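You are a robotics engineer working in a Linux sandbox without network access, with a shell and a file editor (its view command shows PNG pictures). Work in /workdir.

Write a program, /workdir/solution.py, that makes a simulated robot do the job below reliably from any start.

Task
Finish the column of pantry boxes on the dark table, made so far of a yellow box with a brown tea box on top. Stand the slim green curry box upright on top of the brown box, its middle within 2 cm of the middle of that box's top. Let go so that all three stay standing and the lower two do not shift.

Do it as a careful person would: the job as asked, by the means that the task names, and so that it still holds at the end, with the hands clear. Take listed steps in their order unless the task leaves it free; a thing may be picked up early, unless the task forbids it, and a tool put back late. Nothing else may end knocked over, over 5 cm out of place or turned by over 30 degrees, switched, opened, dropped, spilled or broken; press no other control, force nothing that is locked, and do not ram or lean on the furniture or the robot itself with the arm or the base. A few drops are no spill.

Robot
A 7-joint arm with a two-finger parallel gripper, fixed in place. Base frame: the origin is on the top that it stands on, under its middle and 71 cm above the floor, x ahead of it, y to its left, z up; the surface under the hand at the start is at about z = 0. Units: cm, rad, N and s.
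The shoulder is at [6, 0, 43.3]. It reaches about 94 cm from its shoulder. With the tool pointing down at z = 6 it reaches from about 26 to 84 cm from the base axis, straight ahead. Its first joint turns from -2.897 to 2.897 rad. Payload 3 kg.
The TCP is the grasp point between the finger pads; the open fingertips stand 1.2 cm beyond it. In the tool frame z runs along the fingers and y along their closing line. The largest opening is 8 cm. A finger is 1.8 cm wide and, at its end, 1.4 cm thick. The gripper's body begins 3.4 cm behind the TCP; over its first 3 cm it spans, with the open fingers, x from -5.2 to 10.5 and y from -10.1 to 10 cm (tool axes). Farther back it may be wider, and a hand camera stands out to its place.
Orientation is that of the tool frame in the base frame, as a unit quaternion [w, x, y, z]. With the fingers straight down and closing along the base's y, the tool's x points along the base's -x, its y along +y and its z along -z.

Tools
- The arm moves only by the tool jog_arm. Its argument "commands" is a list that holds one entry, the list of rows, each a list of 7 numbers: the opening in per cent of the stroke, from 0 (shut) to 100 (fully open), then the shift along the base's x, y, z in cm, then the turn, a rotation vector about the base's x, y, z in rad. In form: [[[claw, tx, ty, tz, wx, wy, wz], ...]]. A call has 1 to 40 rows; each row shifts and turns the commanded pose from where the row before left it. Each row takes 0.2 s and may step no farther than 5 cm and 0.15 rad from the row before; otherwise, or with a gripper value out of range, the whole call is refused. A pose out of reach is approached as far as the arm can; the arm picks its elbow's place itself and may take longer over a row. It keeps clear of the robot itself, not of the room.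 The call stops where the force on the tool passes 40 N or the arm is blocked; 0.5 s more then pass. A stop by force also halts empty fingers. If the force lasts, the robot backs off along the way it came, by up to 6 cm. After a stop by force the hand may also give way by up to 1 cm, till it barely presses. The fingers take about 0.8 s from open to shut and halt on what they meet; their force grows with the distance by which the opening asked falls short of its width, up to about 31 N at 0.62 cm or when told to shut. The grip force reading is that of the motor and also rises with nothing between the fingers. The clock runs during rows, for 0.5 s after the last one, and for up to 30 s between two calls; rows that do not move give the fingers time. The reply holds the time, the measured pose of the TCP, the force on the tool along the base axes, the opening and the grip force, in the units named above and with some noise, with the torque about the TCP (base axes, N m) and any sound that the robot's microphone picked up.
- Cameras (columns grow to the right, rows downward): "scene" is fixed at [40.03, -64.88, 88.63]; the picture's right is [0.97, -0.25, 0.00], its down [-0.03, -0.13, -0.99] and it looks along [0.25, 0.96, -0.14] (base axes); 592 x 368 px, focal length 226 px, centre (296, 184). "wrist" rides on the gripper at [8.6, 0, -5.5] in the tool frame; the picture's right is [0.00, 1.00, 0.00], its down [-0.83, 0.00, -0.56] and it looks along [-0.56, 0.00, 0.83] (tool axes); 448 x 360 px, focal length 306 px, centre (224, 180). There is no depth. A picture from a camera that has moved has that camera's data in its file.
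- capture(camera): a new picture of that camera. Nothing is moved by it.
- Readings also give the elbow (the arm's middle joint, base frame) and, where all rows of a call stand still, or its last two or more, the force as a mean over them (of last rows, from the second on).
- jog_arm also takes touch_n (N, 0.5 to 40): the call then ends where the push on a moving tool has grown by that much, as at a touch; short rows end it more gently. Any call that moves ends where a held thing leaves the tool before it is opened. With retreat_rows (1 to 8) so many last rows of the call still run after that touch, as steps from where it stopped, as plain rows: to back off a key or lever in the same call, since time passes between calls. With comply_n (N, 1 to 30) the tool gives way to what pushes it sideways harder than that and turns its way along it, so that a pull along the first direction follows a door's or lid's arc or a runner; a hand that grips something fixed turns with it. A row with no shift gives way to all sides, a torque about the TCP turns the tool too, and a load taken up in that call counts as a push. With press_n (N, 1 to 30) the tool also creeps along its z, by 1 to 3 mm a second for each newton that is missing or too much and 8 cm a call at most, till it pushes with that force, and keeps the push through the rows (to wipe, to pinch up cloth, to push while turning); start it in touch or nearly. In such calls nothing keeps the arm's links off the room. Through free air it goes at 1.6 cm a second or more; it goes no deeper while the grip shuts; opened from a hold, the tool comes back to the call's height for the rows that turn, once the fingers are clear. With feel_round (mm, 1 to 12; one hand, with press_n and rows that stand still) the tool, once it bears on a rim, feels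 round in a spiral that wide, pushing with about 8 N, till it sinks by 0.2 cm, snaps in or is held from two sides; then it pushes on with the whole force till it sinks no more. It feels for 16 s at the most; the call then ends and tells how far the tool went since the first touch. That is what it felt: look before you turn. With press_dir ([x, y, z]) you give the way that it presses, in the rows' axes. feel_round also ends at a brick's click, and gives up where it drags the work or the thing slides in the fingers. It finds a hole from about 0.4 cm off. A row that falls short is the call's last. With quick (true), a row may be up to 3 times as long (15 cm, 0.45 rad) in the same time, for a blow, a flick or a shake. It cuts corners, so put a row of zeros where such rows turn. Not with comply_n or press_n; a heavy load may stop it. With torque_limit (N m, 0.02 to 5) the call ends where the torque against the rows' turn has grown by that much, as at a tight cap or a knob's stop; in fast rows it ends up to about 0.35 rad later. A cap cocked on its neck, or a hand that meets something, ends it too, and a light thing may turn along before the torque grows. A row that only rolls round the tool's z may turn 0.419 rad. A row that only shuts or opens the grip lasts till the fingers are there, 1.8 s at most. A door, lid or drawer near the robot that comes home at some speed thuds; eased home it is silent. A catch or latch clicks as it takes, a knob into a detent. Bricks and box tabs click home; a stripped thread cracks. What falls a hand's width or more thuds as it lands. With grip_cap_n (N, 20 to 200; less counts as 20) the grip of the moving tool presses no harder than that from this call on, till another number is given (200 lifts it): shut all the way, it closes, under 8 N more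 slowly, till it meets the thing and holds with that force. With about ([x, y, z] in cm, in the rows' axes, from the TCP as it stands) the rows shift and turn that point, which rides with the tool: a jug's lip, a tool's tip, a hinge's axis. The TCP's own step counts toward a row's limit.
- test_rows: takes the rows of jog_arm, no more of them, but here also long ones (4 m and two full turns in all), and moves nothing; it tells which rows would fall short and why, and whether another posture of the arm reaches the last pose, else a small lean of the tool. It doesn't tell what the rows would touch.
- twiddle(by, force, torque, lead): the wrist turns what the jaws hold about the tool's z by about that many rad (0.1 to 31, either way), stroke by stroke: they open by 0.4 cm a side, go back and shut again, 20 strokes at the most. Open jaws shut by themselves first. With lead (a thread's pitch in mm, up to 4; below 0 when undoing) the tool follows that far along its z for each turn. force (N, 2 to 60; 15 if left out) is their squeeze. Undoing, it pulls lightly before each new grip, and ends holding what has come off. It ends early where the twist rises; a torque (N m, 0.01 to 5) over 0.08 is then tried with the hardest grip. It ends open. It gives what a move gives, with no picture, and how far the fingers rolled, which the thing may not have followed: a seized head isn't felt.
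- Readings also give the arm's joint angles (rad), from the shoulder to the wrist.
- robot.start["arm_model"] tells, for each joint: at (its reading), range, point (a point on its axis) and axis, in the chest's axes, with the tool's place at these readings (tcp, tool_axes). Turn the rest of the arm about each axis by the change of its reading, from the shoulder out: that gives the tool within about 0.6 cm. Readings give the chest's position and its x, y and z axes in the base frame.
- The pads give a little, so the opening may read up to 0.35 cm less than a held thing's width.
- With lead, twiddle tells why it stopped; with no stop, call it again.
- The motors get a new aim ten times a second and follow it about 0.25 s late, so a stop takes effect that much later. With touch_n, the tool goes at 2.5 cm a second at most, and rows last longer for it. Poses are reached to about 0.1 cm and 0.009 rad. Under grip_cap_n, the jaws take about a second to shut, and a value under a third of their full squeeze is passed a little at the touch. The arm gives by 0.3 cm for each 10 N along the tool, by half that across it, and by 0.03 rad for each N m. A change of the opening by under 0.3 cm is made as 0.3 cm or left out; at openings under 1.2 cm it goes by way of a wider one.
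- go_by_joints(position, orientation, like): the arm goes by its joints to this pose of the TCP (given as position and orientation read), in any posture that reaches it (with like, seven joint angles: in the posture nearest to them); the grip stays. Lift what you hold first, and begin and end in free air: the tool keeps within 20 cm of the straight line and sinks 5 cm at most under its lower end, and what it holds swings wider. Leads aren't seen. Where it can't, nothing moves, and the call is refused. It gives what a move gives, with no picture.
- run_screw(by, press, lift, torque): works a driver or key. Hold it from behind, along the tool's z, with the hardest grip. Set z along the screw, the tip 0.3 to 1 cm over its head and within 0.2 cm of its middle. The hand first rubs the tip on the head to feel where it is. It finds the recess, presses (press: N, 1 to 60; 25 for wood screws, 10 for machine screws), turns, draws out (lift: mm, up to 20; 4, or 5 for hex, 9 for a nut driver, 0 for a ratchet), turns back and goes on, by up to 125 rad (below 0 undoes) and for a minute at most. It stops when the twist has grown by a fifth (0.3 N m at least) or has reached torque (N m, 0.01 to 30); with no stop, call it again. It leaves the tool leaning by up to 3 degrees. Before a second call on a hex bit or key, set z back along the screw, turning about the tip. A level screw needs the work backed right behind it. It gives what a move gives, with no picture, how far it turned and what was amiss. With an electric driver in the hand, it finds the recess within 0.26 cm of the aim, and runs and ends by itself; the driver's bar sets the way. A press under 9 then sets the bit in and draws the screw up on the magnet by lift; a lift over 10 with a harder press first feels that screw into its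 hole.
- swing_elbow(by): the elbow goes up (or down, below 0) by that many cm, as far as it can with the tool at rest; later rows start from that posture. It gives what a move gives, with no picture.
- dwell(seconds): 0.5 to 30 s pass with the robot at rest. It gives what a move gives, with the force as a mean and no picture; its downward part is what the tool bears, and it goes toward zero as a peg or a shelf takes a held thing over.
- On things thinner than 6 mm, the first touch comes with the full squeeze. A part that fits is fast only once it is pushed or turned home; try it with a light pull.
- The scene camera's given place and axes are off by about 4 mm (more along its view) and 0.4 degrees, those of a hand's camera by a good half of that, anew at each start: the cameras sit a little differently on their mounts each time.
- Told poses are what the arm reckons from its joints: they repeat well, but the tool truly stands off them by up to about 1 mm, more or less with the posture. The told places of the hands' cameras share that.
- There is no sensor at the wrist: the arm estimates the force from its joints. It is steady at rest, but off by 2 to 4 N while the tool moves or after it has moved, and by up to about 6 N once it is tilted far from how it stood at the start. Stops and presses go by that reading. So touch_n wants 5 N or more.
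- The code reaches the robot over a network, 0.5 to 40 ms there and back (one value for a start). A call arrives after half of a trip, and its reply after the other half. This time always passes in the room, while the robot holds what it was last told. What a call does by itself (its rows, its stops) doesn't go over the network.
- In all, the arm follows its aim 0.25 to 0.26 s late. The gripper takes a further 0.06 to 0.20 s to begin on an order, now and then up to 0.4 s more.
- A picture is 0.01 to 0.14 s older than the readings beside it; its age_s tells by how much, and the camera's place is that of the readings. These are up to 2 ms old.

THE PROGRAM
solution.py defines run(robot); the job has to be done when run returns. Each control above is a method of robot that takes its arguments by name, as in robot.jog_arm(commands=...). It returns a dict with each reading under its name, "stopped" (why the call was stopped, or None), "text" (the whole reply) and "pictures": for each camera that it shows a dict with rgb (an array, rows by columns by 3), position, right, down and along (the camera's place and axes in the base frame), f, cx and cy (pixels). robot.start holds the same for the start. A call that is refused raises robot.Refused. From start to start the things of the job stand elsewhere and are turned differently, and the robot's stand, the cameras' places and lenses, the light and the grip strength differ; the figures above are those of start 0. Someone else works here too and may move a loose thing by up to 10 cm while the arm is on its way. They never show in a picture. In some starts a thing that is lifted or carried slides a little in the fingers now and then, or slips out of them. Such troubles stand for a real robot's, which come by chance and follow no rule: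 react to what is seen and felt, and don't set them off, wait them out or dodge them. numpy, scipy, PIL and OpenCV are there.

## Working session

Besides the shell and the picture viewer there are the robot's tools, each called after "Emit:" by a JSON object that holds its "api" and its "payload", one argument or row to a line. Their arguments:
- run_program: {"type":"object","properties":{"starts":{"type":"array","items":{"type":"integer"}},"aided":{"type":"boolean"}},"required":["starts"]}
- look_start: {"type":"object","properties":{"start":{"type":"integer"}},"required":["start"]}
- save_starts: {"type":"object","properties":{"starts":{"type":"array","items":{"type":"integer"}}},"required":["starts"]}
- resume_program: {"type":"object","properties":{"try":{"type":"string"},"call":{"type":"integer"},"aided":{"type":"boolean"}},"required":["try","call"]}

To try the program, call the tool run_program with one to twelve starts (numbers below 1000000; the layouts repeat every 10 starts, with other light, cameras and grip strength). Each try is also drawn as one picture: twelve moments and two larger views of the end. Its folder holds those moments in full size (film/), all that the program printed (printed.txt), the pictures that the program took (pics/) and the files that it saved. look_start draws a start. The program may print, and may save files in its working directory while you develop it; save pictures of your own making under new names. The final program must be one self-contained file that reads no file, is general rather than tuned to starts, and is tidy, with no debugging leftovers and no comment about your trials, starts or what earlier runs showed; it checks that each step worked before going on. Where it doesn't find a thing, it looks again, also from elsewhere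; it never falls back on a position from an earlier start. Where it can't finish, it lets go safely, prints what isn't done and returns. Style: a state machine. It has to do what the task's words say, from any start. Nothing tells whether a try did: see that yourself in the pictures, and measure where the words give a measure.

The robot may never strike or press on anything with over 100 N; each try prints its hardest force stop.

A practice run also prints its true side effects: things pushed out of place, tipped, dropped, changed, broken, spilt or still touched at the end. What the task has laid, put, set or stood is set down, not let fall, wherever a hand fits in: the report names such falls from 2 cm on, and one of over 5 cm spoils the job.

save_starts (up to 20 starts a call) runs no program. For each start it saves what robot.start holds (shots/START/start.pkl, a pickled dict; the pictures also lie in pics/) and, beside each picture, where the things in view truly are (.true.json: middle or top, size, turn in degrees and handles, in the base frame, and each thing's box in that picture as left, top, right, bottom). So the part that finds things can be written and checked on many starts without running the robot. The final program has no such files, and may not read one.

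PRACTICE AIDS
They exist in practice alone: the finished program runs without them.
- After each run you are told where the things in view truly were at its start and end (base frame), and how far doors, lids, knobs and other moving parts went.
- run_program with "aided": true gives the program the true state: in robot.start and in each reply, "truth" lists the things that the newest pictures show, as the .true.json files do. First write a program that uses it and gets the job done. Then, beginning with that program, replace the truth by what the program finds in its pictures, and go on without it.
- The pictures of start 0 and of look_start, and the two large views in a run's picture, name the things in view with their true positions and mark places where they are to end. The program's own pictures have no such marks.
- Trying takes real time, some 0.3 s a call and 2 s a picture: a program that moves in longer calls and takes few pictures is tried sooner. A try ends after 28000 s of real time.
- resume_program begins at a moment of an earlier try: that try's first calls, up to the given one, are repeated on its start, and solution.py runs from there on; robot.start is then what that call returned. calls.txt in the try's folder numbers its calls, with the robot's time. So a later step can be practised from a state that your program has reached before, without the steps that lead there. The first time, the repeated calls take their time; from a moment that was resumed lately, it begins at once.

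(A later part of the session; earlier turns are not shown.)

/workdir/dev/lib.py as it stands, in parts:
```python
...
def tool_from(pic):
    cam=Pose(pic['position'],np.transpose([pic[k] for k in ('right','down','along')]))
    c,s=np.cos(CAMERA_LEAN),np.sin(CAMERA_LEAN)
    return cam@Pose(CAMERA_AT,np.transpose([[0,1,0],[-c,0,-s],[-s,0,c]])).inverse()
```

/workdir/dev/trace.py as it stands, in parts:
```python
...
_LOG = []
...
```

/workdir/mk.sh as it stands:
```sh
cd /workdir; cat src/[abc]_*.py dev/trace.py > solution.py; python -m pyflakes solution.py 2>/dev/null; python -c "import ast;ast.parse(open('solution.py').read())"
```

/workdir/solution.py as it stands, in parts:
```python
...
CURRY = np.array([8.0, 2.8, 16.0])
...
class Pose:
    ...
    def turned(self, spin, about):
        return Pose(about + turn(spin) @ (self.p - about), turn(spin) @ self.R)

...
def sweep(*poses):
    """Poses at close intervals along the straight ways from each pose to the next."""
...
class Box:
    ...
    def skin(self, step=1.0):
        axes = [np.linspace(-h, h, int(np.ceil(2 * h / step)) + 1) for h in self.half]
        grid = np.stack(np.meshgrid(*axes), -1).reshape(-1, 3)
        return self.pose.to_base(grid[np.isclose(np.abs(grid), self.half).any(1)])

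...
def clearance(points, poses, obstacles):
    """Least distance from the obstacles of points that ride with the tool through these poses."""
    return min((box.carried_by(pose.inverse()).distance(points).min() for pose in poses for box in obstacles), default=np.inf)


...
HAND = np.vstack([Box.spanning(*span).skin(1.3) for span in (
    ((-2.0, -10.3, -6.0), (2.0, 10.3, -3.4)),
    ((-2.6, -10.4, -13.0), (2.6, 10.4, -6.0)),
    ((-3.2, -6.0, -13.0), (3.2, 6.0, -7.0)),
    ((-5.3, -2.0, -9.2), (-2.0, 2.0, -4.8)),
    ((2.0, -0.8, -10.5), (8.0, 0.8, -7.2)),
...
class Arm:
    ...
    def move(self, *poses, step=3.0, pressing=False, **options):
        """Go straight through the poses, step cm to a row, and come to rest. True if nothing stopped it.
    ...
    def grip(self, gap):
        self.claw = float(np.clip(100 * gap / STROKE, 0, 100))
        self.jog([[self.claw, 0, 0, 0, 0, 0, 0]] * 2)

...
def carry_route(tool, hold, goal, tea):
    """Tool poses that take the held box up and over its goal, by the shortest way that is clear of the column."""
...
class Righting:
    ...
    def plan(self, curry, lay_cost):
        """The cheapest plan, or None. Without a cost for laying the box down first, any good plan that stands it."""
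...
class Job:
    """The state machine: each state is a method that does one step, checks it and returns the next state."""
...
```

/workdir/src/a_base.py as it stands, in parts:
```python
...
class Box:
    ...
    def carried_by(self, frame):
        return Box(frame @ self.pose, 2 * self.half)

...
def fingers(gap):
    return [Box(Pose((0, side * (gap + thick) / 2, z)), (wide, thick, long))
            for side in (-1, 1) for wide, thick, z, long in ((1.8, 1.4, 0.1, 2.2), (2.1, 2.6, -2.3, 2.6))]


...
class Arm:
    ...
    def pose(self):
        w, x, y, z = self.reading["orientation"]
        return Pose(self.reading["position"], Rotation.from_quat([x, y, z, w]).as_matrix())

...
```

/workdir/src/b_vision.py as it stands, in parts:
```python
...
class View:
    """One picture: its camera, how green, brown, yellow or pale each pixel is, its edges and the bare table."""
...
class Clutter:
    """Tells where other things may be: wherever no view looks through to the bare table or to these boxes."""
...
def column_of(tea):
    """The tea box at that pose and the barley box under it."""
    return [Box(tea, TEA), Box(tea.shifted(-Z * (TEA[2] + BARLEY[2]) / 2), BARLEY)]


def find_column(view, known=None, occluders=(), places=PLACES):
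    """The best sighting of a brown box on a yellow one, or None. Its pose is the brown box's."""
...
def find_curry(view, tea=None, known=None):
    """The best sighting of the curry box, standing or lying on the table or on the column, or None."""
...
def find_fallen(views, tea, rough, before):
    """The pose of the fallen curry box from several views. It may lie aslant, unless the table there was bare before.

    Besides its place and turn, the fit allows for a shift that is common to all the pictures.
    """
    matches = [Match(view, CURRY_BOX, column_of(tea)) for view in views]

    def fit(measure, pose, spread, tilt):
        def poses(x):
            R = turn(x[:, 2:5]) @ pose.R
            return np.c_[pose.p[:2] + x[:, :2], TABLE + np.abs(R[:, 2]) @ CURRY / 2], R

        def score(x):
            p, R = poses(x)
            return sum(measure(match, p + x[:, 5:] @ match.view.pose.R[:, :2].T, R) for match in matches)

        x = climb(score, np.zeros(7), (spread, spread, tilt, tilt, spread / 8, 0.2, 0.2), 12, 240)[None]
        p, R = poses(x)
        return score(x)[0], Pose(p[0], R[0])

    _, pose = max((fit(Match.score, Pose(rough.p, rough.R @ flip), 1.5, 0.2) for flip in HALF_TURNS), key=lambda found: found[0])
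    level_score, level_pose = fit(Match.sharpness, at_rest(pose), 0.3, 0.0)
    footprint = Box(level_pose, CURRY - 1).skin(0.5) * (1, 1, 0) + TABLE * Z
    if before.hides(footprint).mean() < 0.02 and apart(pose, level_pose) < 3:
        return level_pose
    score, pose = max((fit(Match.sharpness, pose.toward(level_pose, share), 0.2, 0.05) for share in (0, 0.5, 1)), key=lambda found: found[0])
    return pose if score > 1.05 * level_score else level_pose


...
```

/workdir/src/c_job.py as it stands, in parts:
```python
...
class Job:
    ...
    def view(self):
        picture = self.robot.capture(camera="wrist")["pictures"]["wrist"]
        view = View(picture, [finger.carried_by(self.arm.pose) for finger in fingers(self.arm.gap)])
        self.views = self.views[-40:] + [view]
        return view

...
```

Emit:
{"api": "run_program", "payload": {
  "starts": [110,111,112,113,114,115,116,117,118,119,120,121],
  "aided": true
}}

```text
start 110: the program ran to its end; ended at 46 s after 33 calls; force stops 0; side effects: curry was dropped, not set down; picture: runs/063_start110/film.png
truly, at the start (base frame, cm): curry roux box middle [12.0, 65.2, 8.0], turned 180.0 degrees; roasted tea box middle [25.0, 50.0, 21.0], turned 180.0 degrees; hot water unlock key middle [-21.2, 70.8, 24.3], slid to -0.0 (shut 0.0, open 0.2); rice cooker start key middle [-18.6, 45.2, 16.8], slid to -0.0 (shut 0.0, open 0.2); hot water key middle [-21.2, 75.2, 24.3], slid to -0.0 (shut 0.0, open 0.2); rice cooker cancel key middle [-18.6, 34.8, 16.8], slid to -0.0 (shut 0.0, open 0.2); rice cooker lid middle [-31.9, 40.0, 18.4], turned to -0.0 degrees (shut 0.0, open 88.0); hot water pot lid middle [-34.3, 73.0, 25.5], turned to -0.0 degrees (shut 0.0, open 85.0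)
truly, at the end (base frame, cm): curry roux box middle [16.3, 56.5, 8.0], turned -170.0 degrees; roasted tea box middle [25.0, 49.9, 21.0], turned -179.0 degrees; barley tea box middle [25.0, 49.9, 7.5], turned -179.0 degrees
truly, parts that move: hot water unlock key slides from 0 (shut) to 2 (open) mm: -0 at the start, -0 to -0 on the way, -0 at the end; rice cooker start key slides from 0 (shut) to 2 (open) mm: -0 at the start, -0 to -0 on the way, -0 at the end; hot water key slides from 0 (shut) to 2 (open) mm: -0 at the start, -0 to -0 on the way, -0 at the end; rice cooker cancel key slides from 0 (shut) to 2 (open) mm: -0 at the start, -0 to -0 on the way, -0 at the end; rice cooker lid turns from 0 (shut) to 88 (open) degrees: -0 at the start, -0 to -0 on the way, -0 at the end; hot water pot lid turns from 0 (shut) to 85 (open) degrees: -0 at the start, -0 to -0 on the way, -0 at the end; dumpling press leaf turns from 0 (shut) to 180 (open) degrees: -0 at the start, -0 to -0 on the way, -0 at the end
The curry box slipped out of the fingers.

start 111: the program ran to its end; ended at 46 s after 32 calls; force stops 0; side effects: curry was dropped, not set down; picture: runs/063_start111/film.png
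truly, at the start (base frame, cm): curry roux box middle [21.9, 56.7, 8.0], turned 180.0 degrees; roasted tea box middle [30.0, 50.0, 21.0], turned 180.0 degrees; rice cooker start key middle [-13.6, 45.2, 16.8], slid to -0.0 (shut 0.0, open 0.2); hot water unlock key middle [-16.2, 70.8, 24.3], slid to -0.0 (shut 0.0, open 0.2)
truly, at the end (base frame, cm): curry roux box middle [20.9, 57.5, 8.0], turned 180.0 degrees; roasted tea box middle [30.0, 50.0, 21.0], turned 180.0 degrees; barley tea box middle [30.0, 50.0, 7.5], turned 180.0 degrees
truly, parts that move: rice cooker start key slides from 0 (shut) to 2 (open) mm: -0 at the start, -0 to -0 on the way, -0 at the end; hot water unlock key slides from 0 (shut) to 2 (open) mm: -0 at the start, -0 to -0 on the way, -0 at the end; hot water key slides from 0 (shut) to 2 (open) mm: -0 at the start, -0 to -0 on the way, -0 at the end; dumpling press leaf turns from 0 (shut) to 180 (open) degrees: -0 at the start, -0 to -0 on the way, -0 at the end; rice cooker cancel key slides from 0 (shut) to 2 (open) mm: -0 at the start, -0 to -0 on the way, -0 at the end
The curry box slipped out of the fingers.

start 112: the program ran to its end; ended at 49 s after 33 calls; force stops 0; side effects: curry was dropped, not set down; picture: runs/063_start112/film.png
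truly, at the start (base frame, cm): curry roux box middle [26.1, 74.9, 8.0], turned 180.0 degrees; roasted tea box middle [30.0, 50.0, 21.0], turned 180.0 degrees; rice cooker start key middle [-13.6, 45.2, 16.8], slid to -0.0 (shut 0.0, open 0.2); hot water unlock key middle [-16.2, 70.8, 24.3], slid to -0.0 (shut 0.0, open 0.2); rice cooker cancel key middle [-13.6, 34.8, 16.8], slid to -0.0 (shut 0.0, open 0.2); rice cooker lid middle [-26.9, 40.0, 18.4], turned to -0.0 degrees (shut 0.0, open 88.0); hot water key middle [-16.2, 75.2, 24.3], slid to -0.0 (shut 0.0, open 0.2); hot water pot lid middle [-29.3, 73.0, 25.5], turned to -0.0 degrees (shut 0.0, open 85.0)
truly, at the end (base frame, cm): curry roux box middle [27.3, 65.0, 8.0], turned -180.0 degrees; roasted tea box middle [30.0, 50.0, 21.0], turned 180.0 degrees; barley tea box middle [30.0, 50.0, 7.5], turned 180.0 degrees
truly, parts that move: rice cooker start key slides from 0 (shut) to 2 (open) mm: -0 at the start, -0 to -0 on the way, -0 at the end; hot water unlock key slides from 0 (shut) to 2 (open) mm: -0 at the start, -0 to -0 on the way, -0 at the end; rice cooker cancel key slides from 0 (shut) to 2 (open) mm: -0 at the start, -0 to -0 on the way, -0 at the end; rice cooker lid turns from 0 (shut) to 88 (open) degrees: -0 at the start, -0 to -0 on the way, -0 at the end; hot water key slides from 0 (shut) to 2 (open) mm: -0 at the start, -0 to -0 on the way, -0 at the end; hot water pot lid turns from 0 (shut) to 85 (open) degrees: -0 at the start, -0 to -0 on the way, -0 at the end; dumpling press leaf turns from 0 (shut) to 180 (open) degrees: -0 at the start, -0 to -0 on the way, -0 at the end
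The curry box slipped out of the fingers.

start 113: the program ran to its end; ended at 45 s after 32 calls; force stops 0; side effects: curry was dropped, not set down; picture: runs/063_start113/film.png
truly, at the start (base frame, cm): curry roux box middle [22.7, 62.3, 8.0], turned 180.0 degrees; roasted tea box middle [30.0, 50.0, 21.0], turned 180.0 degrees
truly, at the end (base frame, cm): curry roux box middle [24.9, 58.3, 8.0], turned 180.0 degrees; roasted tea box middle [30.0, 50.0, 21.0], turned 180.0 degrees; barley tea box middle [30.0, 50.0, 7.5], turned 180.0 degrees
truly, parts that move: hot water unlock key slides from 0 (shut) to 2 (open) mm: -0 at the start, -0 to -0 on the way, -0 at the end; hot water key slides from 0 (shut) to 2 (open) mm: -0 at the start, -0 to -0 on the way, -0 at the end; dumpling press leaf turns from 0 (shut) to 180 (open) degrees: -0 at the start, -0 to -0 on the way, -0 at the end; rice cooker start key slides from 0 (shut) to 2 (open) mm: -0 at the start, -0 to -0 on the way, -0 at the end
The curry box slipped out of the fingers.

start 114: the program ran to its end; ended at 46 s after 32 calls; force stops 0; side effects: curry was dropped, not set down; picture: runs/063_start114/film.png
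truly, at the start (base frame, cm): curry roux box middle [19.5, 64.5, 8.0], turned 180.0 degrees; roasted tea box middle [30.0, 50.0, 21.0], turned 180.0 degrees
truly, at the end (base frame, cm): curry roux box middle [24.7, 57.7, 8.0], turned 180.0 degrees; roasted tea box middle [30.0, 50.0, 21.0], turned 180.0 degrees; barley tea box middle [30.0, 50.0, 7.5], turned 180.0 degrees
truly, parts that move: hot water unlock key slides from 0 (shut) to 2 (open) mm: -0 at the start, -0 to -0 on the way, -0 at the end; dumpling press leaf turns from 0 (shut) to 180 (open) degrees: -0 at the start, -0 to -0 on the way, -0 at the end; rice cooker cancel key slides from 0 (shut) to 2 (open) mm: -0 at the start, -0 to -0 on the way, -0 at the end
The curry box slipped out of the fingers.

start 115: the program ran to its end; ended at 48 s after 32 calls; force stops 0; side effects: curry was dropped, not set down; picture: runs/063_start115/film.png
truly, at the start (base frame, cm): curry roux box middle [18.6, 67.2, 8.0], turned 180.0 degrees; roasted tea box middle [25.0, 50.0, 21.0], turned 180.0 degrees
truly, at the end (base frame, cm): curry roux box middle [18.9, 66.3, 8.0], turned 180.0 degrees; roasted tea box middle [25.0, 50.0, 21.0], turned 180.0 degrees; barley tea box middle [25.0, 50.0, 7.5], turned 180.0 degrees
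truly, parts that move: hot water unlock key slides from 0 (shut) to 2 (open) mm: -0 at the start, -0 to -0 on the way, -0 at the end; hot water key slides from 0 (shut) to 2 (open) mm: -0 at the start, -0 to -0 on the way, -0 at the end; dumpling press leaf turns from 0 (shut) to 180 (open) degrees: -0 at the start, -0 to -0 on the way, -0 at the end; rice cooker start key slides from 0 (shut) to 2 (open) mm: -0 at the start, -0 to -0 on the way, -0 at the end
The curry box slipped out of the fingers.

start 116: the program ran to its end; ended at 46 s after 32 calls; force stops 0; side effects: curry tipped; curry was dropped, not set down; picture: runs/063_start116/film.png
truly, at the start (base frame, cm): curry roux box middle [18.8, 60.9, 8.0], turned 180.0 degrees; roasted tea box middle [30.0, 50.0, 21.0], turned 180.0 degrees
truly, at the end (base frame, cm): curry roux box middle [20.5, 68.9, 1.4], turned 180.0 degrees; roasted tea box middle [30.0, 50.0, 21.0], turned 180.0 degrees; barley tea box middle [30.0, 50.0, 7.5], turned 180.0 degrees
truly, parts that move: dumpling press leaf turns from 0 (shut) to 180 (open) degrees: -0 at the start, -0 to -0 on the way, -0 at the end; rice cooker start key slides from 0 (shut) to 2 (open) mm: -0 at the start, -0 to -0 on the way, -0 at the end
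The curry box slipped out of the fingers.

start 117: the program ran to its end; ended at 54 s after 36 calls; force stops 0; side effects: curry was dropped, not set down; picture: runs/063_start117/film.png
truly, at the start (base frame, cm): curry roux box middle [25.5, 61.5, 8.0], turned 180.0 degrees; roasted tea box middle [25.0, 50.0, 21.0], turned 180.0 degrees
truly, at the end (base frame, cm): curry roux box middle [25.9, 54.5, 8.0], turned 180.0 degrees; roasted tea box middle [25.0, 49.8, 21.0], turned 179.0 degrees; barley tea box middle [25.0, 50.0, 7.5], turned 180.0 degrees
truly, parts that move: dumpling press leaf turns from 0 (shut) to 180 (open) degrees: -0 at the start, -0 to -0 on the way, -0 at the end
The curry box slipped out of the fingers.

start 118: the program ran to its end; ended at 75 s after 53 calls; force stops 0; side effects: curry was dropped, not set down; picture: runs/063_start118/film.png
truly, at the start (base frame, cm): curry roux box middle [21.8, 68.7, 8.0], turned 180.0 degrees; roasted tea box middle [30.0, 50.0, 21.0], turned 180.0 degrees
truly, at the end (base frame, cm): curry roux box middle [23.8, 64.6, 8.0], turned -180.0 degrees; roasted tea box middle [30.0, 50.0, 21.0], turned 180.0 degrees; barley tea box middle [30.0, 50.0, 7.5], turned 180.0 degrees
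truly, parts that move: dumpling press leaf turns from 0 (shut) to 180 (open) degrees: -0 at the start, -0 to -0 on the way, -0 at the end
The curry box has slid in the fingers.
The curry box slipped out of the fingers.

start 119: the program ran to its end; ended at 92 s after 62 calls; force stops 0; side effects: curry tipped; curry on the floor; curry was dropped, not set down; picture: runs/063_start119/film.png
truly, at the start (base frame, cm): curry roux box middle [31.1, 68.0, 8.0], turned 180.0 degrees; roasted tea box middle [30.0, 50.0, 21.0], turned 180.0 degrees
truly, at the end (base frame, cm): curry roux box middle [113.2, 58.7, -69.6], turned 76.0 degrees; roasted tea box middle [30.0, 50.0, 21.0], turned 180.0 degrees; casserole lid middle [37.0, -12.0, 9.8], turned 180.0 degrees
truly, parts that move: dumpling press leaf turns from 0 (shut) to 180 (open) degrees: -0 at the start, -0 to -0 on the way, -0 at the end; hot water unlock key slides from 0 (shut) to 2 (open) mm: -0 at the start, -0 to -0 on the way, -0 at the end; hot water key slides from 0 (shut) to 2 (open) mm: -0 at the start, -0 to -0 on the way, -0 at the end
The curry box slipped out of the fingers.
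Not done: the curry box is not standing on the column, because the curry box cannot be found.

start 120: the program ran to its end; ended at 47 s after 32 calls; force stops 0; side effects: curry was dropped, not set down; picture: runs/063_start120/film.png
truly, at the start (base frame, cm): curry roux box middle [12.0, 65.2, 8.0], turned 180.0 degrees; roasted tea box middle [25.0, 50.0, 21.0], turned 180.0 degrees
truly, at the end (base frame, cm): curry roux box middle [10.7, 66.7, 8.0], turned 180.0 degrees; roasted tea box middle [25.0, 50.0, 21.0], turned 180.0 degrees; barley tea box middle [25.0, 50.0, 7.5], turned 180.0 degrees
truly, parts that move: dumpling press leaf turns from 0 (shut) to 180 (open) degrees: -0 at the start, -0 to -0 on the way, -0 at the end; rice cooker start key slides from 0 (shut) to 2 (open) mm: -0 at the start, -0 to -0 on the way, -0 at the end; rice cooker cancel key slides from 0 (shut) to 2 (open) mm: -0 at the start, -0 to -0 on the way, -0 at the end
The curry box slipped out of the fingers.

start 121: the program ran to its end; ended at 77 s after 53 calls; force stops 0; side effects: curry was dropped, not set down; picture: runs/063_start121/film.png
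truly, at the start (base frame, cm): curry roux box middle [21.9, 56.7, 8.0], turned 180.0 degrees; roasted tea box middle [30.0, 50.0, 21.0], turned 180.0 degrees
truly, at the end (base frame, cm): curry roux box middle [20.6, 57.7, 8.0], turned 179.0 degrees; roasted tea box middle [30.0, 50.0, 21.0], turned 180.0 degrees; barley tea box middle [30.0, 50.0, 7.5], turned 180.0 degrees
truly, parts that move: rice cooker start key slides from 0 (shut) to 2 (open) mm: -0 at the start, -0 to -0 on the way, -0 at the end; dumpling press leaf turns from 0 (shut) to 180 (open) degrees: -0 at the start, -0 to -0 on the way, -0 at the end
The curry box has slid in the fingers.
The curry box slipped out of the fingers.
```

```bash
cd /workdir; cat dev/lib.py | head -30; cat > dev/fallen.py <<'E'
import sys,pickle,glob,time,re
sys.path.insert(0,'/workdir/dev')
from lib import *
import lib
np.set_printoptions(suppress=True,precision=2,linewidth=170)
def view_of(x): return View(x['pictures']['wrist'],[f.carried_by(tool_from(x['pictures']['wrist'])) for f in fingers(8)])
def sets(d):
    P=pickle.load(open(d+'/pics.pkl','rb')); last=[]
    for l in open(d+'/trace.txt'):
        m=re.match(r'  pic (\d+) wrist',l)
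        if m: last.append(int(m[1]))
        if 'find_fallen' in l: yield [P[i] for i in last[-3:]]
if __name__=='__main__':
  for d in sys.argv[2:]:
   for P in list(sets(d))[:int(sys.argv[1])]:
    T=[t_ for t_ in P[-1]['truth'] if t_['name'].startswith('curry')][0]
    if T['tilt']<5: continue
    V=[view_of(x) for x in P]; tea=find_column(V[0]).pose; rough=find_curry(V[0],tea).pose
    t=time.time(); p=find_fallen(V,tea,rough,Clutter([]))
    print(d,T['centre'],'err',p.p-T['centre'],p.R[2],T['tilt'],round(time.time()-t,1),flush=True)
E
cp src/b_vision.py /tmp/b0.py
python - <<'E'
p='/workdir/src/b_vision.py'; s=open(p).read()
s=s.replace("p + x[:, 5:] @ match.view.pose.R[:, :2].T, R)","p + x[:, 5:] @ match.view.pose.R.T, R)")
s=s.replace("np.zeros(7), (spread, spread, tilt, tilt, spread / 8, 0.2, 0.2), 12, 240)","np.zeros(8), (spread, spread, tilt, tilt, spread / 8, 0.2, 0.2, 0.3), 12, 240)")
s=s.replace("    return pose if score > 1.05","    print(round(score/level_score,3),pose.p[2].round(2),pose.R[2],end=' ')\n    return pose if score > 1.05")
open(p,'w').write(s)
E
sh mk.sh; python dev/fallen.py 3 runs/035* runs/04[2-6]* runs/059* runs/062* runs/063_start116
```

```text
import sys,time; sys.path.insert(0,'/workdir/dev')
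from data import *
for f in sorted(glob.glob('/workdir/src/[abc]_*.py')): exec(open(f).read())
np.set_printoptions(suppress=True,precision=2,linewidth=170)
def toolpose(r):
    w,x,y,z=r['orientation']; return Pose(r['position'],Rotation.from_quat([x,y,z,w]).as_matrix())
def draw(pic,V,boxes):
    im=pic['rgb'][...,::-1].copy()
    for b in boxes:
        c=V.project(b.corners())
        for i,j in itertools.combinations(range(8),2):
            if bin(i^j).count('1')==1: cv2.line(im,tuple((c[i]*16-8).astype(int)),tuple((c[j]*16-8).astype(int)),(255,0,255) if i&j&1 else (0,0,255),1,cv2.LINE_AA,4)
    return im
class Fake:
    def __init__(s,start): s.start=start
def fake_arm(s=0): return Arm(Fake(pickle.load(open(f'/workdir/shots/{s}/start.pkl','rb'))))
def tool_from(pic):
    cam=Pose(pic['position'],np.transpose([pic[k] for k in ('right','down','along')]))
    c,s=np.cos(CAMERA_LEAN),np.sin(CAMERA_LEAN)
    return cam@Pose(CAMERA_AT,np.transpose([[0,1,0],[-c,0,-s],[-s,0,c]])).inverse()
1.004 1.65 [ 0.02 -1.    0.02] runs/035_start218 [29.9, 66.5, 1.4] err [ 0.02 -0.03  0.  ] [-0. -1. -0.] 90 4.6
1.692 4.03 [0.46 0.88 0.12] runs/035_start218 [36.7, 52.9, 64.9] err [  6.05  28.17 -60.87] [0.46 0.88 0.12] 92 5.1
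1.292 4.89 [ 0.98 -0.18 -0.09] runs/035_start218 [20.2, 64.1, 46.7] err [  9.31  -9.89 -41.81] [ 0.98 -0.18 -0.09] 92 4.9
1.016 2.07 [0.15 0.99 0.01] runs/042_start36 [20.7, 45.9, 1.4] err [-0.16  0.19  0.  ] [ 0.  1. -0.] 90 4.8
1.018 4.11 [-1.   -0.02  0.01] runs/043_start220 [26.4, 65.1, 4.0] err [ 0.05 -0.16  0.  ] [-1.  0.  0.] 90 4.9
1.002 4.11 [1.   0.   0.01] runs/044_start221 [15.5, 58.7, 4.0] err [0.04 0.1  0.  ] [ 1.  0. -0.] 90 4.5
1.068 2.61 [ 0.13 -0.99  0.09] runs/045_start211 [9.1, 65.0, 2.0] err [0.04 0.07 0.61] [ 0.13 -0.99  0.09] 86 4.0
1.134 2.64 [ 0.06 -0.99  0.13] runs/046_start221 [9.8, 69.7, 2.7] err [ 0.04  0.06 -0.06] [ 0.06 -0.99  0.13] 83 4.2
1.033 1.83 [0.1  0.99 0.  ] runs/059_start36 [20.7, 45.9, 1.4] err [-0.14  0.19  0.  ] [-0.  1. -0.] 90 5.2
1.006 1.72 [-0.02  1.    0.03] runs/059_start36 [19.2, 37.0, 1.4] err [-0.13  0.17  0.  ] [0. 1. 0.] 90 5.1
1.02 1.68 [-0.    1.    0.03] runs/059_start36 [18.9, 36.5, 1.4] err [-0.15  0.1   0.  ] [ 0.  1. -0.] 90 5.3
1.074 1.8 [0.01 1.   0.04] runs/062_start36 [22.1, 35.6, 1.4] err [-0.22  0.18  0.4 ] [0.01 1.   0.04] 90 4.9
1.074 1.8 [0.01 1.   0.04] runs/062_start36 [22.1, 35.6, 1.4] err [-0.26  0.16  0.4 ] [0.01 1.   0.04] 90 4.5
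1.078 1.77 [0.01 1.   0.04] runs/062_start36 [21.6, 37.1, 1.4] err [-0.18  0.14  0.37] [0.01 1.   0.04] 90 3.8
1.001 1.53 [ 0.01 -1.    0.01] runs/063_start116 [20.5, 68.9, 1.4] err [0.12 0.01 0.  ] [-0. -1.  0.] 90 4.5
```

```bash
cd /workdir; python - <<'E'
p='/workdir/src/b_vision.py'; s=open(p).read()
s=s.replace("    print(round(score/level_score,3),pose.p[2].round(2),pose.R[2],end=' ')\n    return pose if score > 1.05 * level_score else level_pose","    return pose if score > 1.05 * level_score and pose.p[2] > level_pose.p[2] + 0.55 else level_pose")
open(p,'w').write(s)
E
cat > dev/drop.py <<'E'


_carry = Job.carry
def _dropping(self):
    if self.visits["carry"] > 1 or self.visits["back_off"]:
        return _carry(self)
    arm = self.arm
    rng = np.random.default_rng(int(abs(self.curry.p[0] * 1e4 + self.tea.p[1] * 1e3)))
    way = sweep(arm.pose, *carry_route(arm.pose, self.hold, self.plan.goal, self.tea))
    load = np.vstack([HAND, Box(self.hold, CURRY).skin(2.0)])
    for _ in range(200):
        k, a = int(rng.integers(1, len(way) * 2 // 3)), rng.uniform(0, 6.28)
        end = way[k].turned(0.42 * np.array([np.cos(a), np.sin(a), 0]), way[k].p)
        if clearance(load, sweep(way[k], end), column_of(self.tea)) > 1.5 and np.cos(a - np.pi / 2) < 0.3 - 0 * k: break
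    _LOG.append(f"   DROP at {k} of {len(way)} {a:.1f}")
    arm.move(*way[1:k + 1], end, step=2.5)
    arm.grip(4.5)
    raise Dropped
_dropping.__name__ = "carry"
Job.carry = _dropping
E
cat src/[abc]_*.py dev/trace.py dev/drop.py > solution.py; python -c "import solution"
```

```text
(no output)
```

Emit:
{"api": "run_program", "payload": {
  "starts": [122,123,124,125,126,128],
  "aided": true
}}

```text
start 122: the program crashed; ended at 48 s after 34 calls; force stops 0; side effects: curry tipped; curry was dropped, not set down; picture: runs/064_start122/film.png
truly, at the start (base frame, cm): curry roux box middle [26.1, 74.9, 8.0], turned 180.0 degrees; roasted tea box middle [30.0, 50.0, 21.0], turned 180.0 degrees
truly, at the end (base frame, cm): curry roux box middle [10.1, 64.9, 4.6], turned -180.0 degrees; roasted tea box middle [30.0, 50.0, 21.0], turned 180.0 degrees
truly, parts that move: dumpling press leaf turns from 0 (shut) to 180 (open) degrees: -0 at the start, -0 to -0 on the way, -0 at the end; rice cooker start key slides from 0 (shut) to 2 (open) mm: -0 at the start, -0 to -0 on the way, -0 at the end; hot water unlock key slides from 0 (shut) to 2 (open) mm: -0 at the start, -0 to -0 on the way, -0 at the end; hot water key slides from 0 (shut) to 2 (open) mm: -0 at the start, -0 to -0 on the way, -0 at the end
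The curry box slipped out of the fingers.
Traceback (most recent call last):
  File "solution.py", line 1382, in run
    try: Job(_Spy(robot)).run()
         ~~~~~~~~~~~~~~~~~~~~^^
  File "solution.py", line 971, in run
    state = state()
  File "solution.py", line 1349, in g
    return f(self, *a, **k)
  File "solution.py", line 1019, in approach
    self.plan = Righting(arm, self.tea, self.clutter).plan(self.curry, 7 + 3 * self.visits["turn_over"])
                ~~~~~~~~~~~~~~~~~~~~~~~~~~~~~~~~~~~~~~~~~~^^^^^^^^^^^^^^^^^^^^^^^^^^^^^^^^^^^^^^^^^^^^^^
  File "solution.py", line 1358, in _p
    r = _pl(self, curry, lay)
  File "solution.py", line 918, in plan
    for cost, grasp in fallen_grasps(curry, self.tea, self.clutter):
                       ~~~~~~~~~~~~~^^^^^^^^^^^^^^^^^^^^^^^^^^^^^^^
  File "solution.py", line 797, in fallen_grasps
    + (grasp.tip is not None) * max(0, tool.to_base(grasp.tip)[2] - TABLE - height + ENTRY))
                                       ~~~~~~~~~~~~^^^^^^^^^^^
  File "solution.py", line 86, in to_base
    return points @ self.R.T + self.p
           ~~~~~~~^~~~~~~~~~
ValueError: matmul: Input operand 0 does not have enough dimensions (has 0, gufunc core with signature (n?,k),(k,m?)->(n?,m?) requires 1)

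start 123: the program ran to its end; ended at 143 s after 104 calls; force stops 0; side effects: curry tipped; curry on the floor; curry was dropped, not set down; picture: runs/064_start123/film.png
truly, at the start (base frame, cm): curry roux box middle [22.7, 62.3, 8.0], turned 180.0 degrees; roasted tea box middle [30.0, 50.0, 21.0], turned 180.0 degrees
truly, at the end (base frame, cm): roasted tea box middle [30.0, 50.0, 21.0], turned 180.0 degrees; casserole lid middle [37.0, -12.0, 9.8], turned 180.0 degrees
truly, parts that move: dumpling press leaf turns from 0 (shut) to 180 (open) degrees: -0 at the start, -0 to -0 on the way, -0 at the end; rice cooker start key slides from 0 (shut) to 2 (open) mm: -0 at the start, -0 to -0 on the way, -0 at the end; rice cooker cancel key slides from 0 (shut) to 2 (open) mm: -0 at the start, -0 to -0 on the way, -0 at the end; hot water unlock key slides from 0 (shut) to 2 (open) mm: -0 at the start, -0 to -0 on the way, -0 at the end; hot water key slides from 0 (shut) to 2 (open) mm: -0 at the start, -0 to -0 on the way, -0 at the end
The curry box has slid in the fingers.
The curry box has slid in the fingers.
The curry box slipped out of the fingers.
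Not done: the curry box is not standing on the column, because the curry box cannot be found.

start 124: the program ran to its end; ended at 604 s after 294 calls; force stops 1, the hardest at 40 N; side effects: curry tipped; curry was dropped, not set down; picture: runs/064_start124/film.png
truly, at the start (base frame, cm): curry roux box middle [19.5, 64.5, 8.0], turned 180.0 degrees; roasted tea box middle [30.0, 50.0, 21.0], turned 180.0 degrees
truly, at the end (base frame, cm): curry roux box middle [27.7, 65.4, 1.4], turned 87.0 degrees; roasted tea box middle [30.0, 50.0, 21.0], turned 180.0 degrees; barley tea box middle [30.0, 50.0, 7.5], turned 180.0 degrees; folded dumpling skin middle [7.5, 65.0, 0.4], turned 90.0 degrees; dumpling press middle [6.8, 77.0, 0.9], turned 90.0 degrees; dumpling press leaf middle [1.4, 77.0, 1.1], turned to -0.0 degrees (shut 0.0, open 180.0)
truly, parts that move: hot water key slides from 0 (shut) to 2 (open) mm: -0 at the start, -0 to -0 on the way, -0 at the end; dumpling press leaf turns from 0 (shut) to 180 (open) degrees: -0 at the start, -0 to -0 on the way, -0 at the end; rice cooker start key slides from 0 (shut) to 2 (open) mm: -0 at the start, -0 to -0 on the way, -0 at the end
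The curry box slipped out of the fingers.
The curry box slipped out of the fingers.
The curry box is not where it was seen before.
The fingers did not get round the curry box.
Not done: the curry box is not standing on the column, because the step 'survey' keeps failing.

start 125: the program ran to its end; ended at 86 s after 58 calls; force stops 0; side effects: none; picture: runs/064_start125/film.png
truly, at the start (base frame, cm): curry roux box middle [18.6, 67.2, 8.0], turned 180.0 degrees; roasted tea box middle [25.0, 50.0, 21.0], turned 180.0 degrees
truly, at the end (base frame, cm): curry roux box middle [25.1, 49.9, 35.0], turned 179.0 degrees; roasted tea box middle [25.0, 50.0, 21.0], turned 180.0 degrees
truly, parts that move: hot water unlock key slides from 0 (shut) to 2 (open) mm: -0 at the start, -0 to -0 on the way, -0 at the end; hot water key slides from 0 (shut) to 2 (open) mm: -0 at the start, -0 to -0 on the way, -0 at the end; dumpling press leaf turns from 0 (shut) to 180 (open) degrees: -0 at the start, -0 to -0 on the way, -0 at the end
The curry box slipped out of the fingers.
Done: the curry box stands on the brown box, 0.1 cm from the middle of its top.

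start 126: the program ran to its end; ended at 555 s after 274 calls; force stops 0; side effects: curry tipped; picture: runs/064_start126/film.png
truly, at the start (base frame, cm): curry roux box middle [18.8, 60.9, 8.0], turned 180.0 degrees; roasted tea box middle [30.0, 50.0, 21.0], turned 180.0 degrees; rice cooker lid middle [-26.9, 40.0, 18.4], turned to -0.0 degrees (shut 0.0, open 88.0); rice cooker start key middle [-13.6, 45.2, 16.8], slid to -0.0 (shut 0.0, open 0.2); rice cooker cancel key middle [-13.6, 34.8, 16.8], slid to -0.0 (shut 0.0, open 0.2); hot water unlock key middle [-16.2, 70.8, 24.3], slid to -0.0 (shut 0.0, open 0.2); hot water pot lid middle [-29.3, 73.0, 25.5], turned to -0.0 degrees (shut 0.0, open 85.0); hot water key middle [-16.2, 75.2, 24.3], slid to -0.0 (shut 0.0, open 0.2); rice cooker middle [-24.0, 40.0, 8.3], turned 90.0 degrees
truly, at the end (base frame, cm): curry roux box middle [20.5, 62.1, 1.4], turned 110.0 degrees; roasted tea box middle [31.1, 49.2, 21.0], turned -178.0 degrees; barley tea box middle [31.2, 49.1, 7.5], turned -177.0 degrees; hot water unlock key middle [-16.2, 70.8, 24.3], slid to -0.0 (shut 0.0, open 0.2); folded dumpling skin middle [7.5, 65.0, 0.4], turned 90.0 degrees; rice ball mould middle [1.8, 53.0, 2.0], turned 90.0 degrees; hot water key middle [-16.2, 75.2, 24.3], slid to -0.0 (shut 0.0, open 0.2); rice ball plunger middle [6.7, 43.1, 2.5], turned 90.0 degrees; dumpling press middle [6.8, 77.0, 0.9], turned 90.0 degrees; cooked rice portion middle [-7.0, 64.0, 2.5], turned 90.0 degrees; dumpling press leaf middle [1.4, 77.0, 1.1], turned to -0.0 degrees (shut 0.0, open 180.0); soy sauce dish middle [-7.0, 64.0, 0.9], turned 90.0 degrees
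truly, parts that move: rice cooker lid turns from 0 (shut) to 88 (open) degrees: -0 at the start, -0 to -0 on the way, -0 at the end; rice cooker start key slides from 0 (shut) to 2 (open) mm: -0 at the start, -0 to -0 on the way, -0 at the end; rice cooker cancel key slides from 0 (shut) to 2 (open) mm: -0 at the start, -0 to -0 on the way, -0 at the end; hot water unlock key slides from 0 (shut) to 2 (open) mm: -0 at the start, -0 to -0 on the way, -0 at the end; hot water pot lid turns from 0 (shut) to 85 (open) degrees: -0 at the start, -0 to -0 on the way, -0 at the end; hot water key slides from 0 (shut) to 2 (open) mm: -0 at the start, -0 to -0 on the way, -0 at the end; dumpling press leaf turns from 0 (shut) to 180 (open) degrees: -0 at the start, -0 to -0 on the way, -0 at the end
The curry box slipped out of the fingers.
The top of the curry box was not felt where it was seen.
The top of the curry box was not felt where it was seen.
The top of the curry box was not felt where it was seen.
Not done: the curry box is not standing on the column, because the step 'survey' keeps failing.

start 128: the program ran to its end; ended at 85 s after 59 calls; force stops 0; side effects: none; picture: runs/064_start128/film.png
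truly, at the start (base frame, cm): curry roux box middle [21.8, 68.7, 8.0], turned 180.0 degrees; roasted tea box middle [30.0, 50.0, 21.0], turned 180.0 degrees
truly, at the end (base frame, cm): curry roux box middle [30.1, 49.9, 35.0], turned 180.0 degrees; roasted tea box middle [30.0, 50.0, 21.0], turned 180.0 degrees
truly, parts that move: hot water unlock key slides from 0 (shut) to 2 (open) mm: -0 at the start, -0 to -0 on the way, -0 at the end; hot water key slides from 0 (shut) to 2 (open) mm: -0 at the start, -0 to -0 on the way, -0 at the end; dumpling press leaf turns from 0 (shut) to 180 (open) degrees: -0 at the start, -0 to -0 on the way, -0 at the end; rice cooker start key slides from 0 (shut) to 2 (open) mm: -0 at the start, -0 to -0 on the way, -0 at the end
The curry box slipped out of the fingers.
Done: the curry box stands on the brown box, 0.1 cm from the middle of its top.
```

```bash
cd /workdir; cat > dev/t.sh <<'E'
grep -v "^  pic.*scene\|find_column\|^    jog\|find_curry" runs/$1/trace.txt | sed 's/stopped in row.*as much as was asked.*/touch/; s/ j=\[.*//; s/wrist //' | cut -c1-${2:-170}
E
sh dev/t.sh 064_start124 | sed -n '14,190p'
```

```text
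   DROP at 8 of 22 5.7
back_off t=28.1 tcp=[20.66 62.82 30.67] gap=4.5
survey t=30.6 tcp=[20.73 62.8  36.72] gap=7.99
  pic 7 ['[28.2, 77.0, 1.4] yaw152.0 tilt90']
inspect t=34.9 tcp=[38.01 63.11 53.12] gap=7.99
  pic 8 ['[28.2, 77.0, 1.4] yaw152.0 tilt90']
  pic 9 ['[28.2, 77.0, 1.4] yaw152.0 tilt90']
   find_fallen [28.28 76.95  1.4 ] top[0.47 0.88 0.  ] front[ 0.  0. -1.]
approach t=43.2 tcp=[22.05 60.34 48.94] gap=7.99
   PLAN (([ 0.  , -1.19,  0.56]), ([0.  , 0.97, 0.26]), ([ 0.9, -4. ,  1.2]), 'goal', ([24. , 70. ,  1.4]), ([-0.88,  0.47,  0.  ]), ([ 0.,  0., -1.]), 9.0, None, ([ 1.3 
  pic 10 ['[28.2, 77.0, 1.4] yaw152.0 tilt90']
  pic 11 ['[28.2, 77.0, 1.4] yaw152.0 tilt90']
   follow_curry [28.02 77.01  1.4 ] rot[-88.  22. -22.] c0.82 e0.53 v0.80
edge_in t=81.2 tcp=[27.89 76.21  7.92] gap=7.99
   STOP [27.53 77.96  4.56] F=[0.0, 1.6, 1.0] touch
   STOP [29.13 77.06  3.87] F=[-1.3, 0.1, 0.8] touch
  pic 12 ['[27.7, 77.2, 1.4] yaw152.0 tilt90']
   follow_curry [27.52 77.21  1.4 ] rot[-88.  22. -22.] c0.88 e0.37 v0.67
take t=106.4 tcp=[27.51 78.08  2.67] gap=7.99
  pic 13 ['[27.3, 77.6, 1.4] yaw152.0 tilt90']
   find_held [0.99 0.13 1.07] rot[ 58. -58. -76.] c0.90 e0.33 v0.58
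lift t=107.5 tcp=[27.51 78.09  2.66] gap=7.99
  pic 14 ['[27.2, 78.0, 4.4] yaw152.0 tilt90']
   find_held [0.96 0.15 1.11] rot[ 58. -58. -76.] c0.90 e0.33 v0.58
turn_over t=109.6 tcp=[27.43 78.47  5.68] gap=7.96
   STOP [27.54 78.15 11.62] F=[-0.3, -0.2, -2.0] stopped in row 4: the held thing left the tool; the commanded pose is now the measured one
back_off t=111.6 tcp=[27.54 78.15 11.62] gap=4.57
survey t=115.6 tcp=[27.52 78.09 36.  ] gap=7.96
  pic 16 ['[27.3, 77.7, 1.4] yaw152.0 tilt90']
inspect t=121.3 tcp=[37.89 61.76 53.11] gap=7.96
  pic 17 ['[27.3, 77.7, 1.4] yaw152.0 tilt90']
  pic 18 ['[27.3, 77.7, 1.4] yaw152.0 tilt90']
   find_fallen [27.38 77.66  1.4 ] top[ 0.47  0.88 -0.  ] front[-0. -0. -1.]
approach t=129.2 tcp=[21.39 61.   48.92] gap=7.96
   PLAN (([ 0.  , -1.19,  0.56]), ([0.  , 0.97, 0.26]), ([ 0.9, -4. ,  1.2]), 'goal', ([24. , 70. ,  1.4]), ([-0.88,  0.47,  0.  ]), ([ 0.,  0., -1.]), 9.0, None, ([ 1.32
  pic 19 ['[27.3, 77.7, 1.4] yaw152.0 tilt90']
  pic 20 ['[22.0, 69.7, 1.4] yaw152.0 tilt90']
   follow_curry [28.96 73.96  1.4 ] rot[-75.  60. -60.] c0.21 e0.16 v0.71
survey t=168.3 tcp=[26.91 76.89 36.02] gap=7.96
  pic 22 ['[22.0, 69.7, 1.4] yaw152.0 tilt90']
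inspect t=174.7 tcp=[34.46 59.7  53.13] gap=7.96
  pic 23 ['[22.0, 69.7, 1.4] yaw152.0 tilt90']
  pic 24 ['[22.0, 69.7, 1.4] yaw152.0 tilt90']
   find_fallen [22.04 69.74  1.4 ] top[0.47 0.88 0.  ] front[ 0.  0. -1.]
approach t=186.5 tcp=[28.39 67.37 49.03] gap=7.96
   PLAN (([ 0.  , -1.19,  3.96]), ([0.  , 0.97, 0.26]), ([0.9, 4. , 1.2]), 'goal', ([22. , 64. ,  1.4]), ([-0.88,  0.47,  0.  ]), ([ 0.,  0., -1.]), 9.0, None, ([ 1.35,  
  pic 25 ['[22.0, 69.7, 1.4] yaw152.0 tilt90']
  pic 26 ['[22.0, 69.7, 1.4] yaw152.0 tilt90']
   follow_curry [21.79 69.74  1.4 ] rot[-88.  22. -22.] c0.85 e0.35 v0.34
edge_in t=219.3 tcp=[23.14 72.01  7.93] gap=7.96
   STOP [24.37 72.78  4.58] F=[-0.5, -0.2, 0.0] touch
   STOP [22.85 73.69  3.87] F=[-0.6, 0.7, 0.4] touch
  pic 27 ['[22.1, 69.6, 1.4] yaw152.0 tilt90']
   follow_curry [21.89 69.61  1.4 ] rot[-88.  22. -22.] c0.85 e0.15 v0.07
   STOP [24.56 72.65  3.58] F=[0.3, -0.2, -3.6] stopped in row 4: the force on the tool passed its limit at 40 N (the readings are from after the stop); the commanded pos
release t=243.5 tcp=[24.56 72.65  3.58] gap=7.99
twist_off t=244.4 tcp=[24.45 72.75  3.67] gap=7.99
  pic 28 ['[22.9, 69.8, 1.4] yaw150.0 tilt90']
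   find_held [4.09 0.12 1.74] rot[ 58. -58. -76.] c0.81 e0.17 v0.12
  pic 29 ['[23.0, 69.8, 1.4] yaw150.0 tilt90']
   find_held [4.1  0.01 2.17] rot[ 58. -58. -76.] c0.82 e0.21 v0.16
  pic 30 ['[23.0, 69.8, 1.4] yaw150.0 tilt90']
   find_held [4.18 0.02 2.67] rot[ 58. -58. -76.] c0.82 e0.24 v0.19
survey t=267.1 tcp=[23.63 71.56 35.95] gap=7.96
  pic 32 ['[23.0, 69.8, 1.4] yaw150.0 tilt90']
inspect t=273.4 tcp=[34.89 59.81 53.15] gap=7.96
  pic 33 ['[23.0, 69.8, 1.4] yaw150.0 tilt90']
  pic 34 ['[23.0, 69.8, 1.4] yaw150.0 tilt90']
   find_fallen [23.04 69.8   1.4 ] top[ 0.5   0.86 -0.  ] front[-0. -0. -1.]
approach t=285.0 tcp=[29.34 67.34 49.06] gap=7.96
   PLAN (([ 0.  , -1.19,  0.56]), ([0.  , 0.97, 0.26]), ([ 0.9, -4. ,  1.2]), 'goal', ([28. , 66. ,  1.4]), ([ 1., -0.,  0.]), ([ 0.,  0., -1.]), 9.0, None, ([ 2.  ,  0.5
  pic 35 ['[23.0, 69.8, 1.4] yaw150.0 tilt90']
  pic 36 ['[23.0, 69.8, 1.4] yaw150.0 tilt90']
   follow_curry [22.77 69.81  1.4 ] rot[-88.  24. -24.] c0.81 e0.53 v0.81
edge_in t=314.1 tcp=[22.57 69.01  7.93] gap=7.96
   STOP [22.28 70.74  4.57] F=[0.2, 0.1, -0.7] touch
   STOP [23.89 69.87  3.88] F=[-0.2, 0.1, 1.5] touch
  pic 37 ['[22.5, 70.1, 1.4] yaw150.0 tilt90']
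   follow_curry [22.25 70.11  1.39] rot[-88.  23. -23.] c0.83 e0.39 v0.67
take t=342.1 tcp=[22.12 70.99  2.43] gap=7.99
  pic 38 ['[21.9, 70.6, 1.4] yaw150.0 tilt90']
   find_held [0.78 0.12 0.9 ] rot[ 58. -58. -76.] c0.91 e0.30 v0.59
lift t=343.2 tcp=[22.12 70.98  2.42] gap=7.99
  pic 39 ['[21.8, 70.8, 4.1] yaw150.0 tilt90']
   find_held [0.78 0.14 0.86] rot[ 58. -58. -76.] c0.91 e0.30 v0.59
turn_over t=345.1 tcp=[22.02 71.23  5.06] gap=7.99
  pic 40 ['[28.1, 65.9, 5.9] yaw90.0 tilt90']
   find_held [0.73 0.14 0.91] rot[ 58. -58. -76.] c0.87 e0.29 v0.59
  pic 41 ['[28.0, 65.8, 2.7] yaw90.0 tilt90']
   find_held [0.74 0.06 0.88] rot[ 58. -58. -76.] c0.86 e0.30 v0.58
   STOP [28.53 66.01  2.42] F=[1.0, 1.2, -1.9] touch
  pic 42 ['[28.1, 66.0, 1.4] yaw90.0 tilt90']
   find_held [0.76 0.1  0.91] rot[ 58. -58. -76.] c0.86 e0.30 v0.58
release t=357.8 tcp=[28.53 66.01  2.42] gap=7.99
twist_off t=359.2 tcp=[28.51 66.01  2.44] gap=7.99
  pic 43 ['[28.6, 65.9, 1.4] yaw90.0 tilt90']
   find_held [0.28 0.11 1.38] rot[ 58. -58. -76.] c0.87 e0.36 v0.77
  pic 44 ['[29.1, 66.0, 1.4] yaw90.0 tilt90']
   find_held [-0.05  0.13  1.94] rot[ 58. -58. -76.] c0.89 e0.53 v0.90
  pic 45 ['[29.6, 65.9, 1.4] yaw90.0 tilt90']
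   find_held [-0.45  0.15  2.44] rot[ 58. -58. -76.] c0.89 e0.58 v0.96
  pic 46 ['[30.4, 65.9, 1.4] yaw90.0 tilt90']
   find_held [-1.15  0.13  3.1 ] rot[ 58. -58. -76.] c0.91 e0.69 v1.00
  pic 47 ['[30.1, 66.0, 1.4] yaw90.0 tilt90']
   find_held [-0.79  0.21  3.49] rot[ 58. -58. -76.] c0.88 e0.66 v1.00
  pic 48 ['[30.1, 66.0, 1.4] yaw90.0 tilt90']
   find_held [-0.66  0.25  3.83] rot[ 58. -58. -76.] c0.88 e0.70 v1.00
survey t=395.3 tcp=[27.01 65.9  36.06] gap=7.99
  pic 50 ['[30.1, 66.0, 1.4] yaw90.0 tilt90']
inspect t=403.1 tcp=[37.76 57.9  53.1 ] gap=7.99
  pic 51 ['[30.1, 66.0, 1.4] yaw90.0 tilt90']
  pic 52 ['[30.1, 66.0, 1.4] yaw90.0 tilt90']
   find_fallen [30.19 66.08  1.4 ] top[ 1. -0.  0.] front[ 0. -0. -1.]
approach t=414.1 tcp=[36.24 62.83 48.99] gap=7.99
   PLAN (([ 0.  , -1.19,  0.56]), ([0.  , 0.97, 0.26]), ([0.9, 4. , 1.2]), 'goal', ([26. , 66. ,  1.4]), ([ 1., -0.,  0.]), ([ 0.,  0., -1.]), 9.0, None, ([ 1.93,  0.65, 
  pic 53 ['[30.1, 66.0, 1.4] yaw90.0 tilt90']
  pic 54 ['[30.1, 66.0, 1.4] yaw90.0 tilt90']
   follow_curry [30.07 66.2   1.4 ] rot[-69.  69. -69.] c0.73 e0.52 v0.80
edge_in t=436.6 tcp=[29.34 66.09  7.91] gap=7.99
   STOP [30.63 65.37  4.53] F=[-0.2, 0.2, -1.2] touch
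   STOP [30.6  67.18  3.89] F=[-0.5, -1.1, -1.5] touch
  pic 55 ['[30.2, 65.9, 1.4] yaw90.0 tilt90']
   follow_curry [30.1  66.    1.37] rot[-69.  69. -69.] c0.78 e0.38 v0.68
take t=461.7 tcp=[30.56 65.23  2.68] gap=7.99
  pic 56 ['[30.2, 65.2, 1.4] yaw90.0 tilt90']
   find_held [0.75 0.1  1.1 ] rot[ 59. -58. -76.] c0.86 e0.31 v0.62
lift t=463.3 tcp=[30.57 65.25  2.64] gap=7.96
  pic 57 ['[30.2, 65.7, 4.1] yaw90.0 tilt90']
   find_held [0.82 0.15 1.45] rot[ 59. -58. -76.] c0.85 e0.37 v0.66
turn_over t=465.3 tcp=[30.61 65.73  5.61] gap=7.96
  pic 58 ['[26.0, 65.8, 5.6] yaw90.0 tilt90']
   find_held [0.9  0.15 1.78] rot[ 59. -59. -75.] c0.81 e0.37 v0.69
  pic 59 ['[26.0, 65.9, 2.7] yaw90.0 tilt90']
   find_held [0.86 0.16 1.79] rot[ 59. -59. -75.] c0.81 e0.37 v0.69
   STOP [26.5  65.83  3.31] F=[0.6, 0.4, -2.4] touch
  pic 60 ['[26.1, 65.8, 1.4] yaw90.0 tilt90']
   find_held [0.93 0.11 1.77] rot[ 59. -59. -75.] c0.83 e0.37 v0.68
release t=476.4 tcp=[26.5  65.83  3.31] gap=7.96
twist_off t=477.9 tcp=[26.54 65.87  3.36] gap=7.99
  pic 61 ['[26.6, 65.9, 1.4] yaw90.0 tilt90']
   find_held [0.4  0.14 2.3 ] rot[ 60. -60. -75.] c0.85 e0.46 v0.85
  pic 62 ['[27.6, 65.9, 1.4] yaw89.0 tilt90']
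   find_held [-0.34  0.2   2.88] rot[ 60. -60. -75.] c0.87 e0.64 v0.99
  pic 63 ['[28.0, 65.8, 1.4] yaw89.0 tilt90']
   find_held [-0.57  0.16  3.32] rot[ 59. -59. -75.] c0.87 e0.72 v1.00
  pic 64 ['[28.0, 65.8, 1.4] yaw89.0 tilt90']
   find_held [-0.52  0.16  3.83] rot[ 59. -59. -75.] c0.87 e0.72 v1.00
survey t=503.5 tcp=[25.14 65.7  36.08] gap=7.99
  pic 66 ['[28.0, 65.8, 1.4] yaw89.0 tilt90']
inspect t=511.4 tcp=[37.47 58.17 53.11] gap=7.99
  pic 67 ['[28.0, 65.8, 1.4] yaw89.0 tilt90']
  pic 68 ['[28.0, 65.8, 1.4] yaw89.0 tilt90']
   find_fallen [27.96 65.83  1.4 ] top[ 1.   -0.01 -0.  ] front[-0.  0. -1.]
approach t=522.7 tcp=[34.08 62.77 48.99] gap=7.99
   PLAN (([ 0.  , -1.19,  6.24]), ([ 0.  ,  0.97, -0.26]), ([-0.9,  4. ,  1.2]), 'goal', ([25.56, 65.86,  8.  ]), ([ 0., -0.,  1.]), ([ 1.  , -0.01, -0.  ]), None, 7, ([ 
  pic 69 ['[28.0, 65.8, 1.4] yaw89.0 tilt90']
   follow_curry [28.06 66.13  1.4 ] rot[-69.  70. -70.] c0.95 e0.75 v0.95
  pic 70 ['[28.0, 65.8, 1.4] yaw89.0 tilt90']
   follow_curry [27.89 65.98  1.4 ] rot[-69.  70. -70.] c0.83 e0.34 v0.43
edge_in t=538.8 tcp=[35.66 66.03  7.94] gap=7.99
   STOP [34.14 65.1   4.56] F=[2.7, 1.0, -1.3] touch
   STOP [34.2  66.87  3.89] F=[0.8, -0.1, 0.0] touch
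  pic 71 ['[27.9, 65.7, 1.4] yaw89.0 tilt90']
   follow_curry [27.82 65.84  1.36] rot[-69.  70. -70.] c0.78 e0.39 v0.42
tip_up t=565.5 tcp=[33.87 65.05  2.61] gap=7.99
release t=573.2 tcp=[24.92 65.55 16.18] gap=7.99
twist_off t=574.1 tcp=[24.93 65.55 16.16] gap=7.99
  pic 72 ['[27.7, 65.4, 1.4] yaw87.0 tilt90']
   find_held [-1.83  0.65  5.22] rot[ 116. -116.  -20.] c0.28 e0.23 v0.64
  pic 73 ['[27.7, 65.4, 1.4] yaw87.0 tilt90']
   find_held [-2.62  0.49  6.6 ] rot[ 114. -114.  -24.] c0.33 e0.24 v0.77
  pic 74 ['[27.7, 65.4, 1.4] yaw87.0 tilt90']
   find_held [-1.69  0.57  5.43] rot[ 117. -117.  -19.] c0.31 e0.23 v0.66
  pic 75 ['[27.7, 65.4, 1.4] yaw87.0 tilt90']
   find_held [1.31 1.54 1.82] rot[-119.  119.  -16.] c0.36 e0.07 v0.12
  pic 76 ['[27.7, 65.4, 1.4] yaw87.0 tilt90']
   find_held [-0.89  0.4   4.92] rot[-125.  125.   -4.] c0.33 e0.17 v0.52
```

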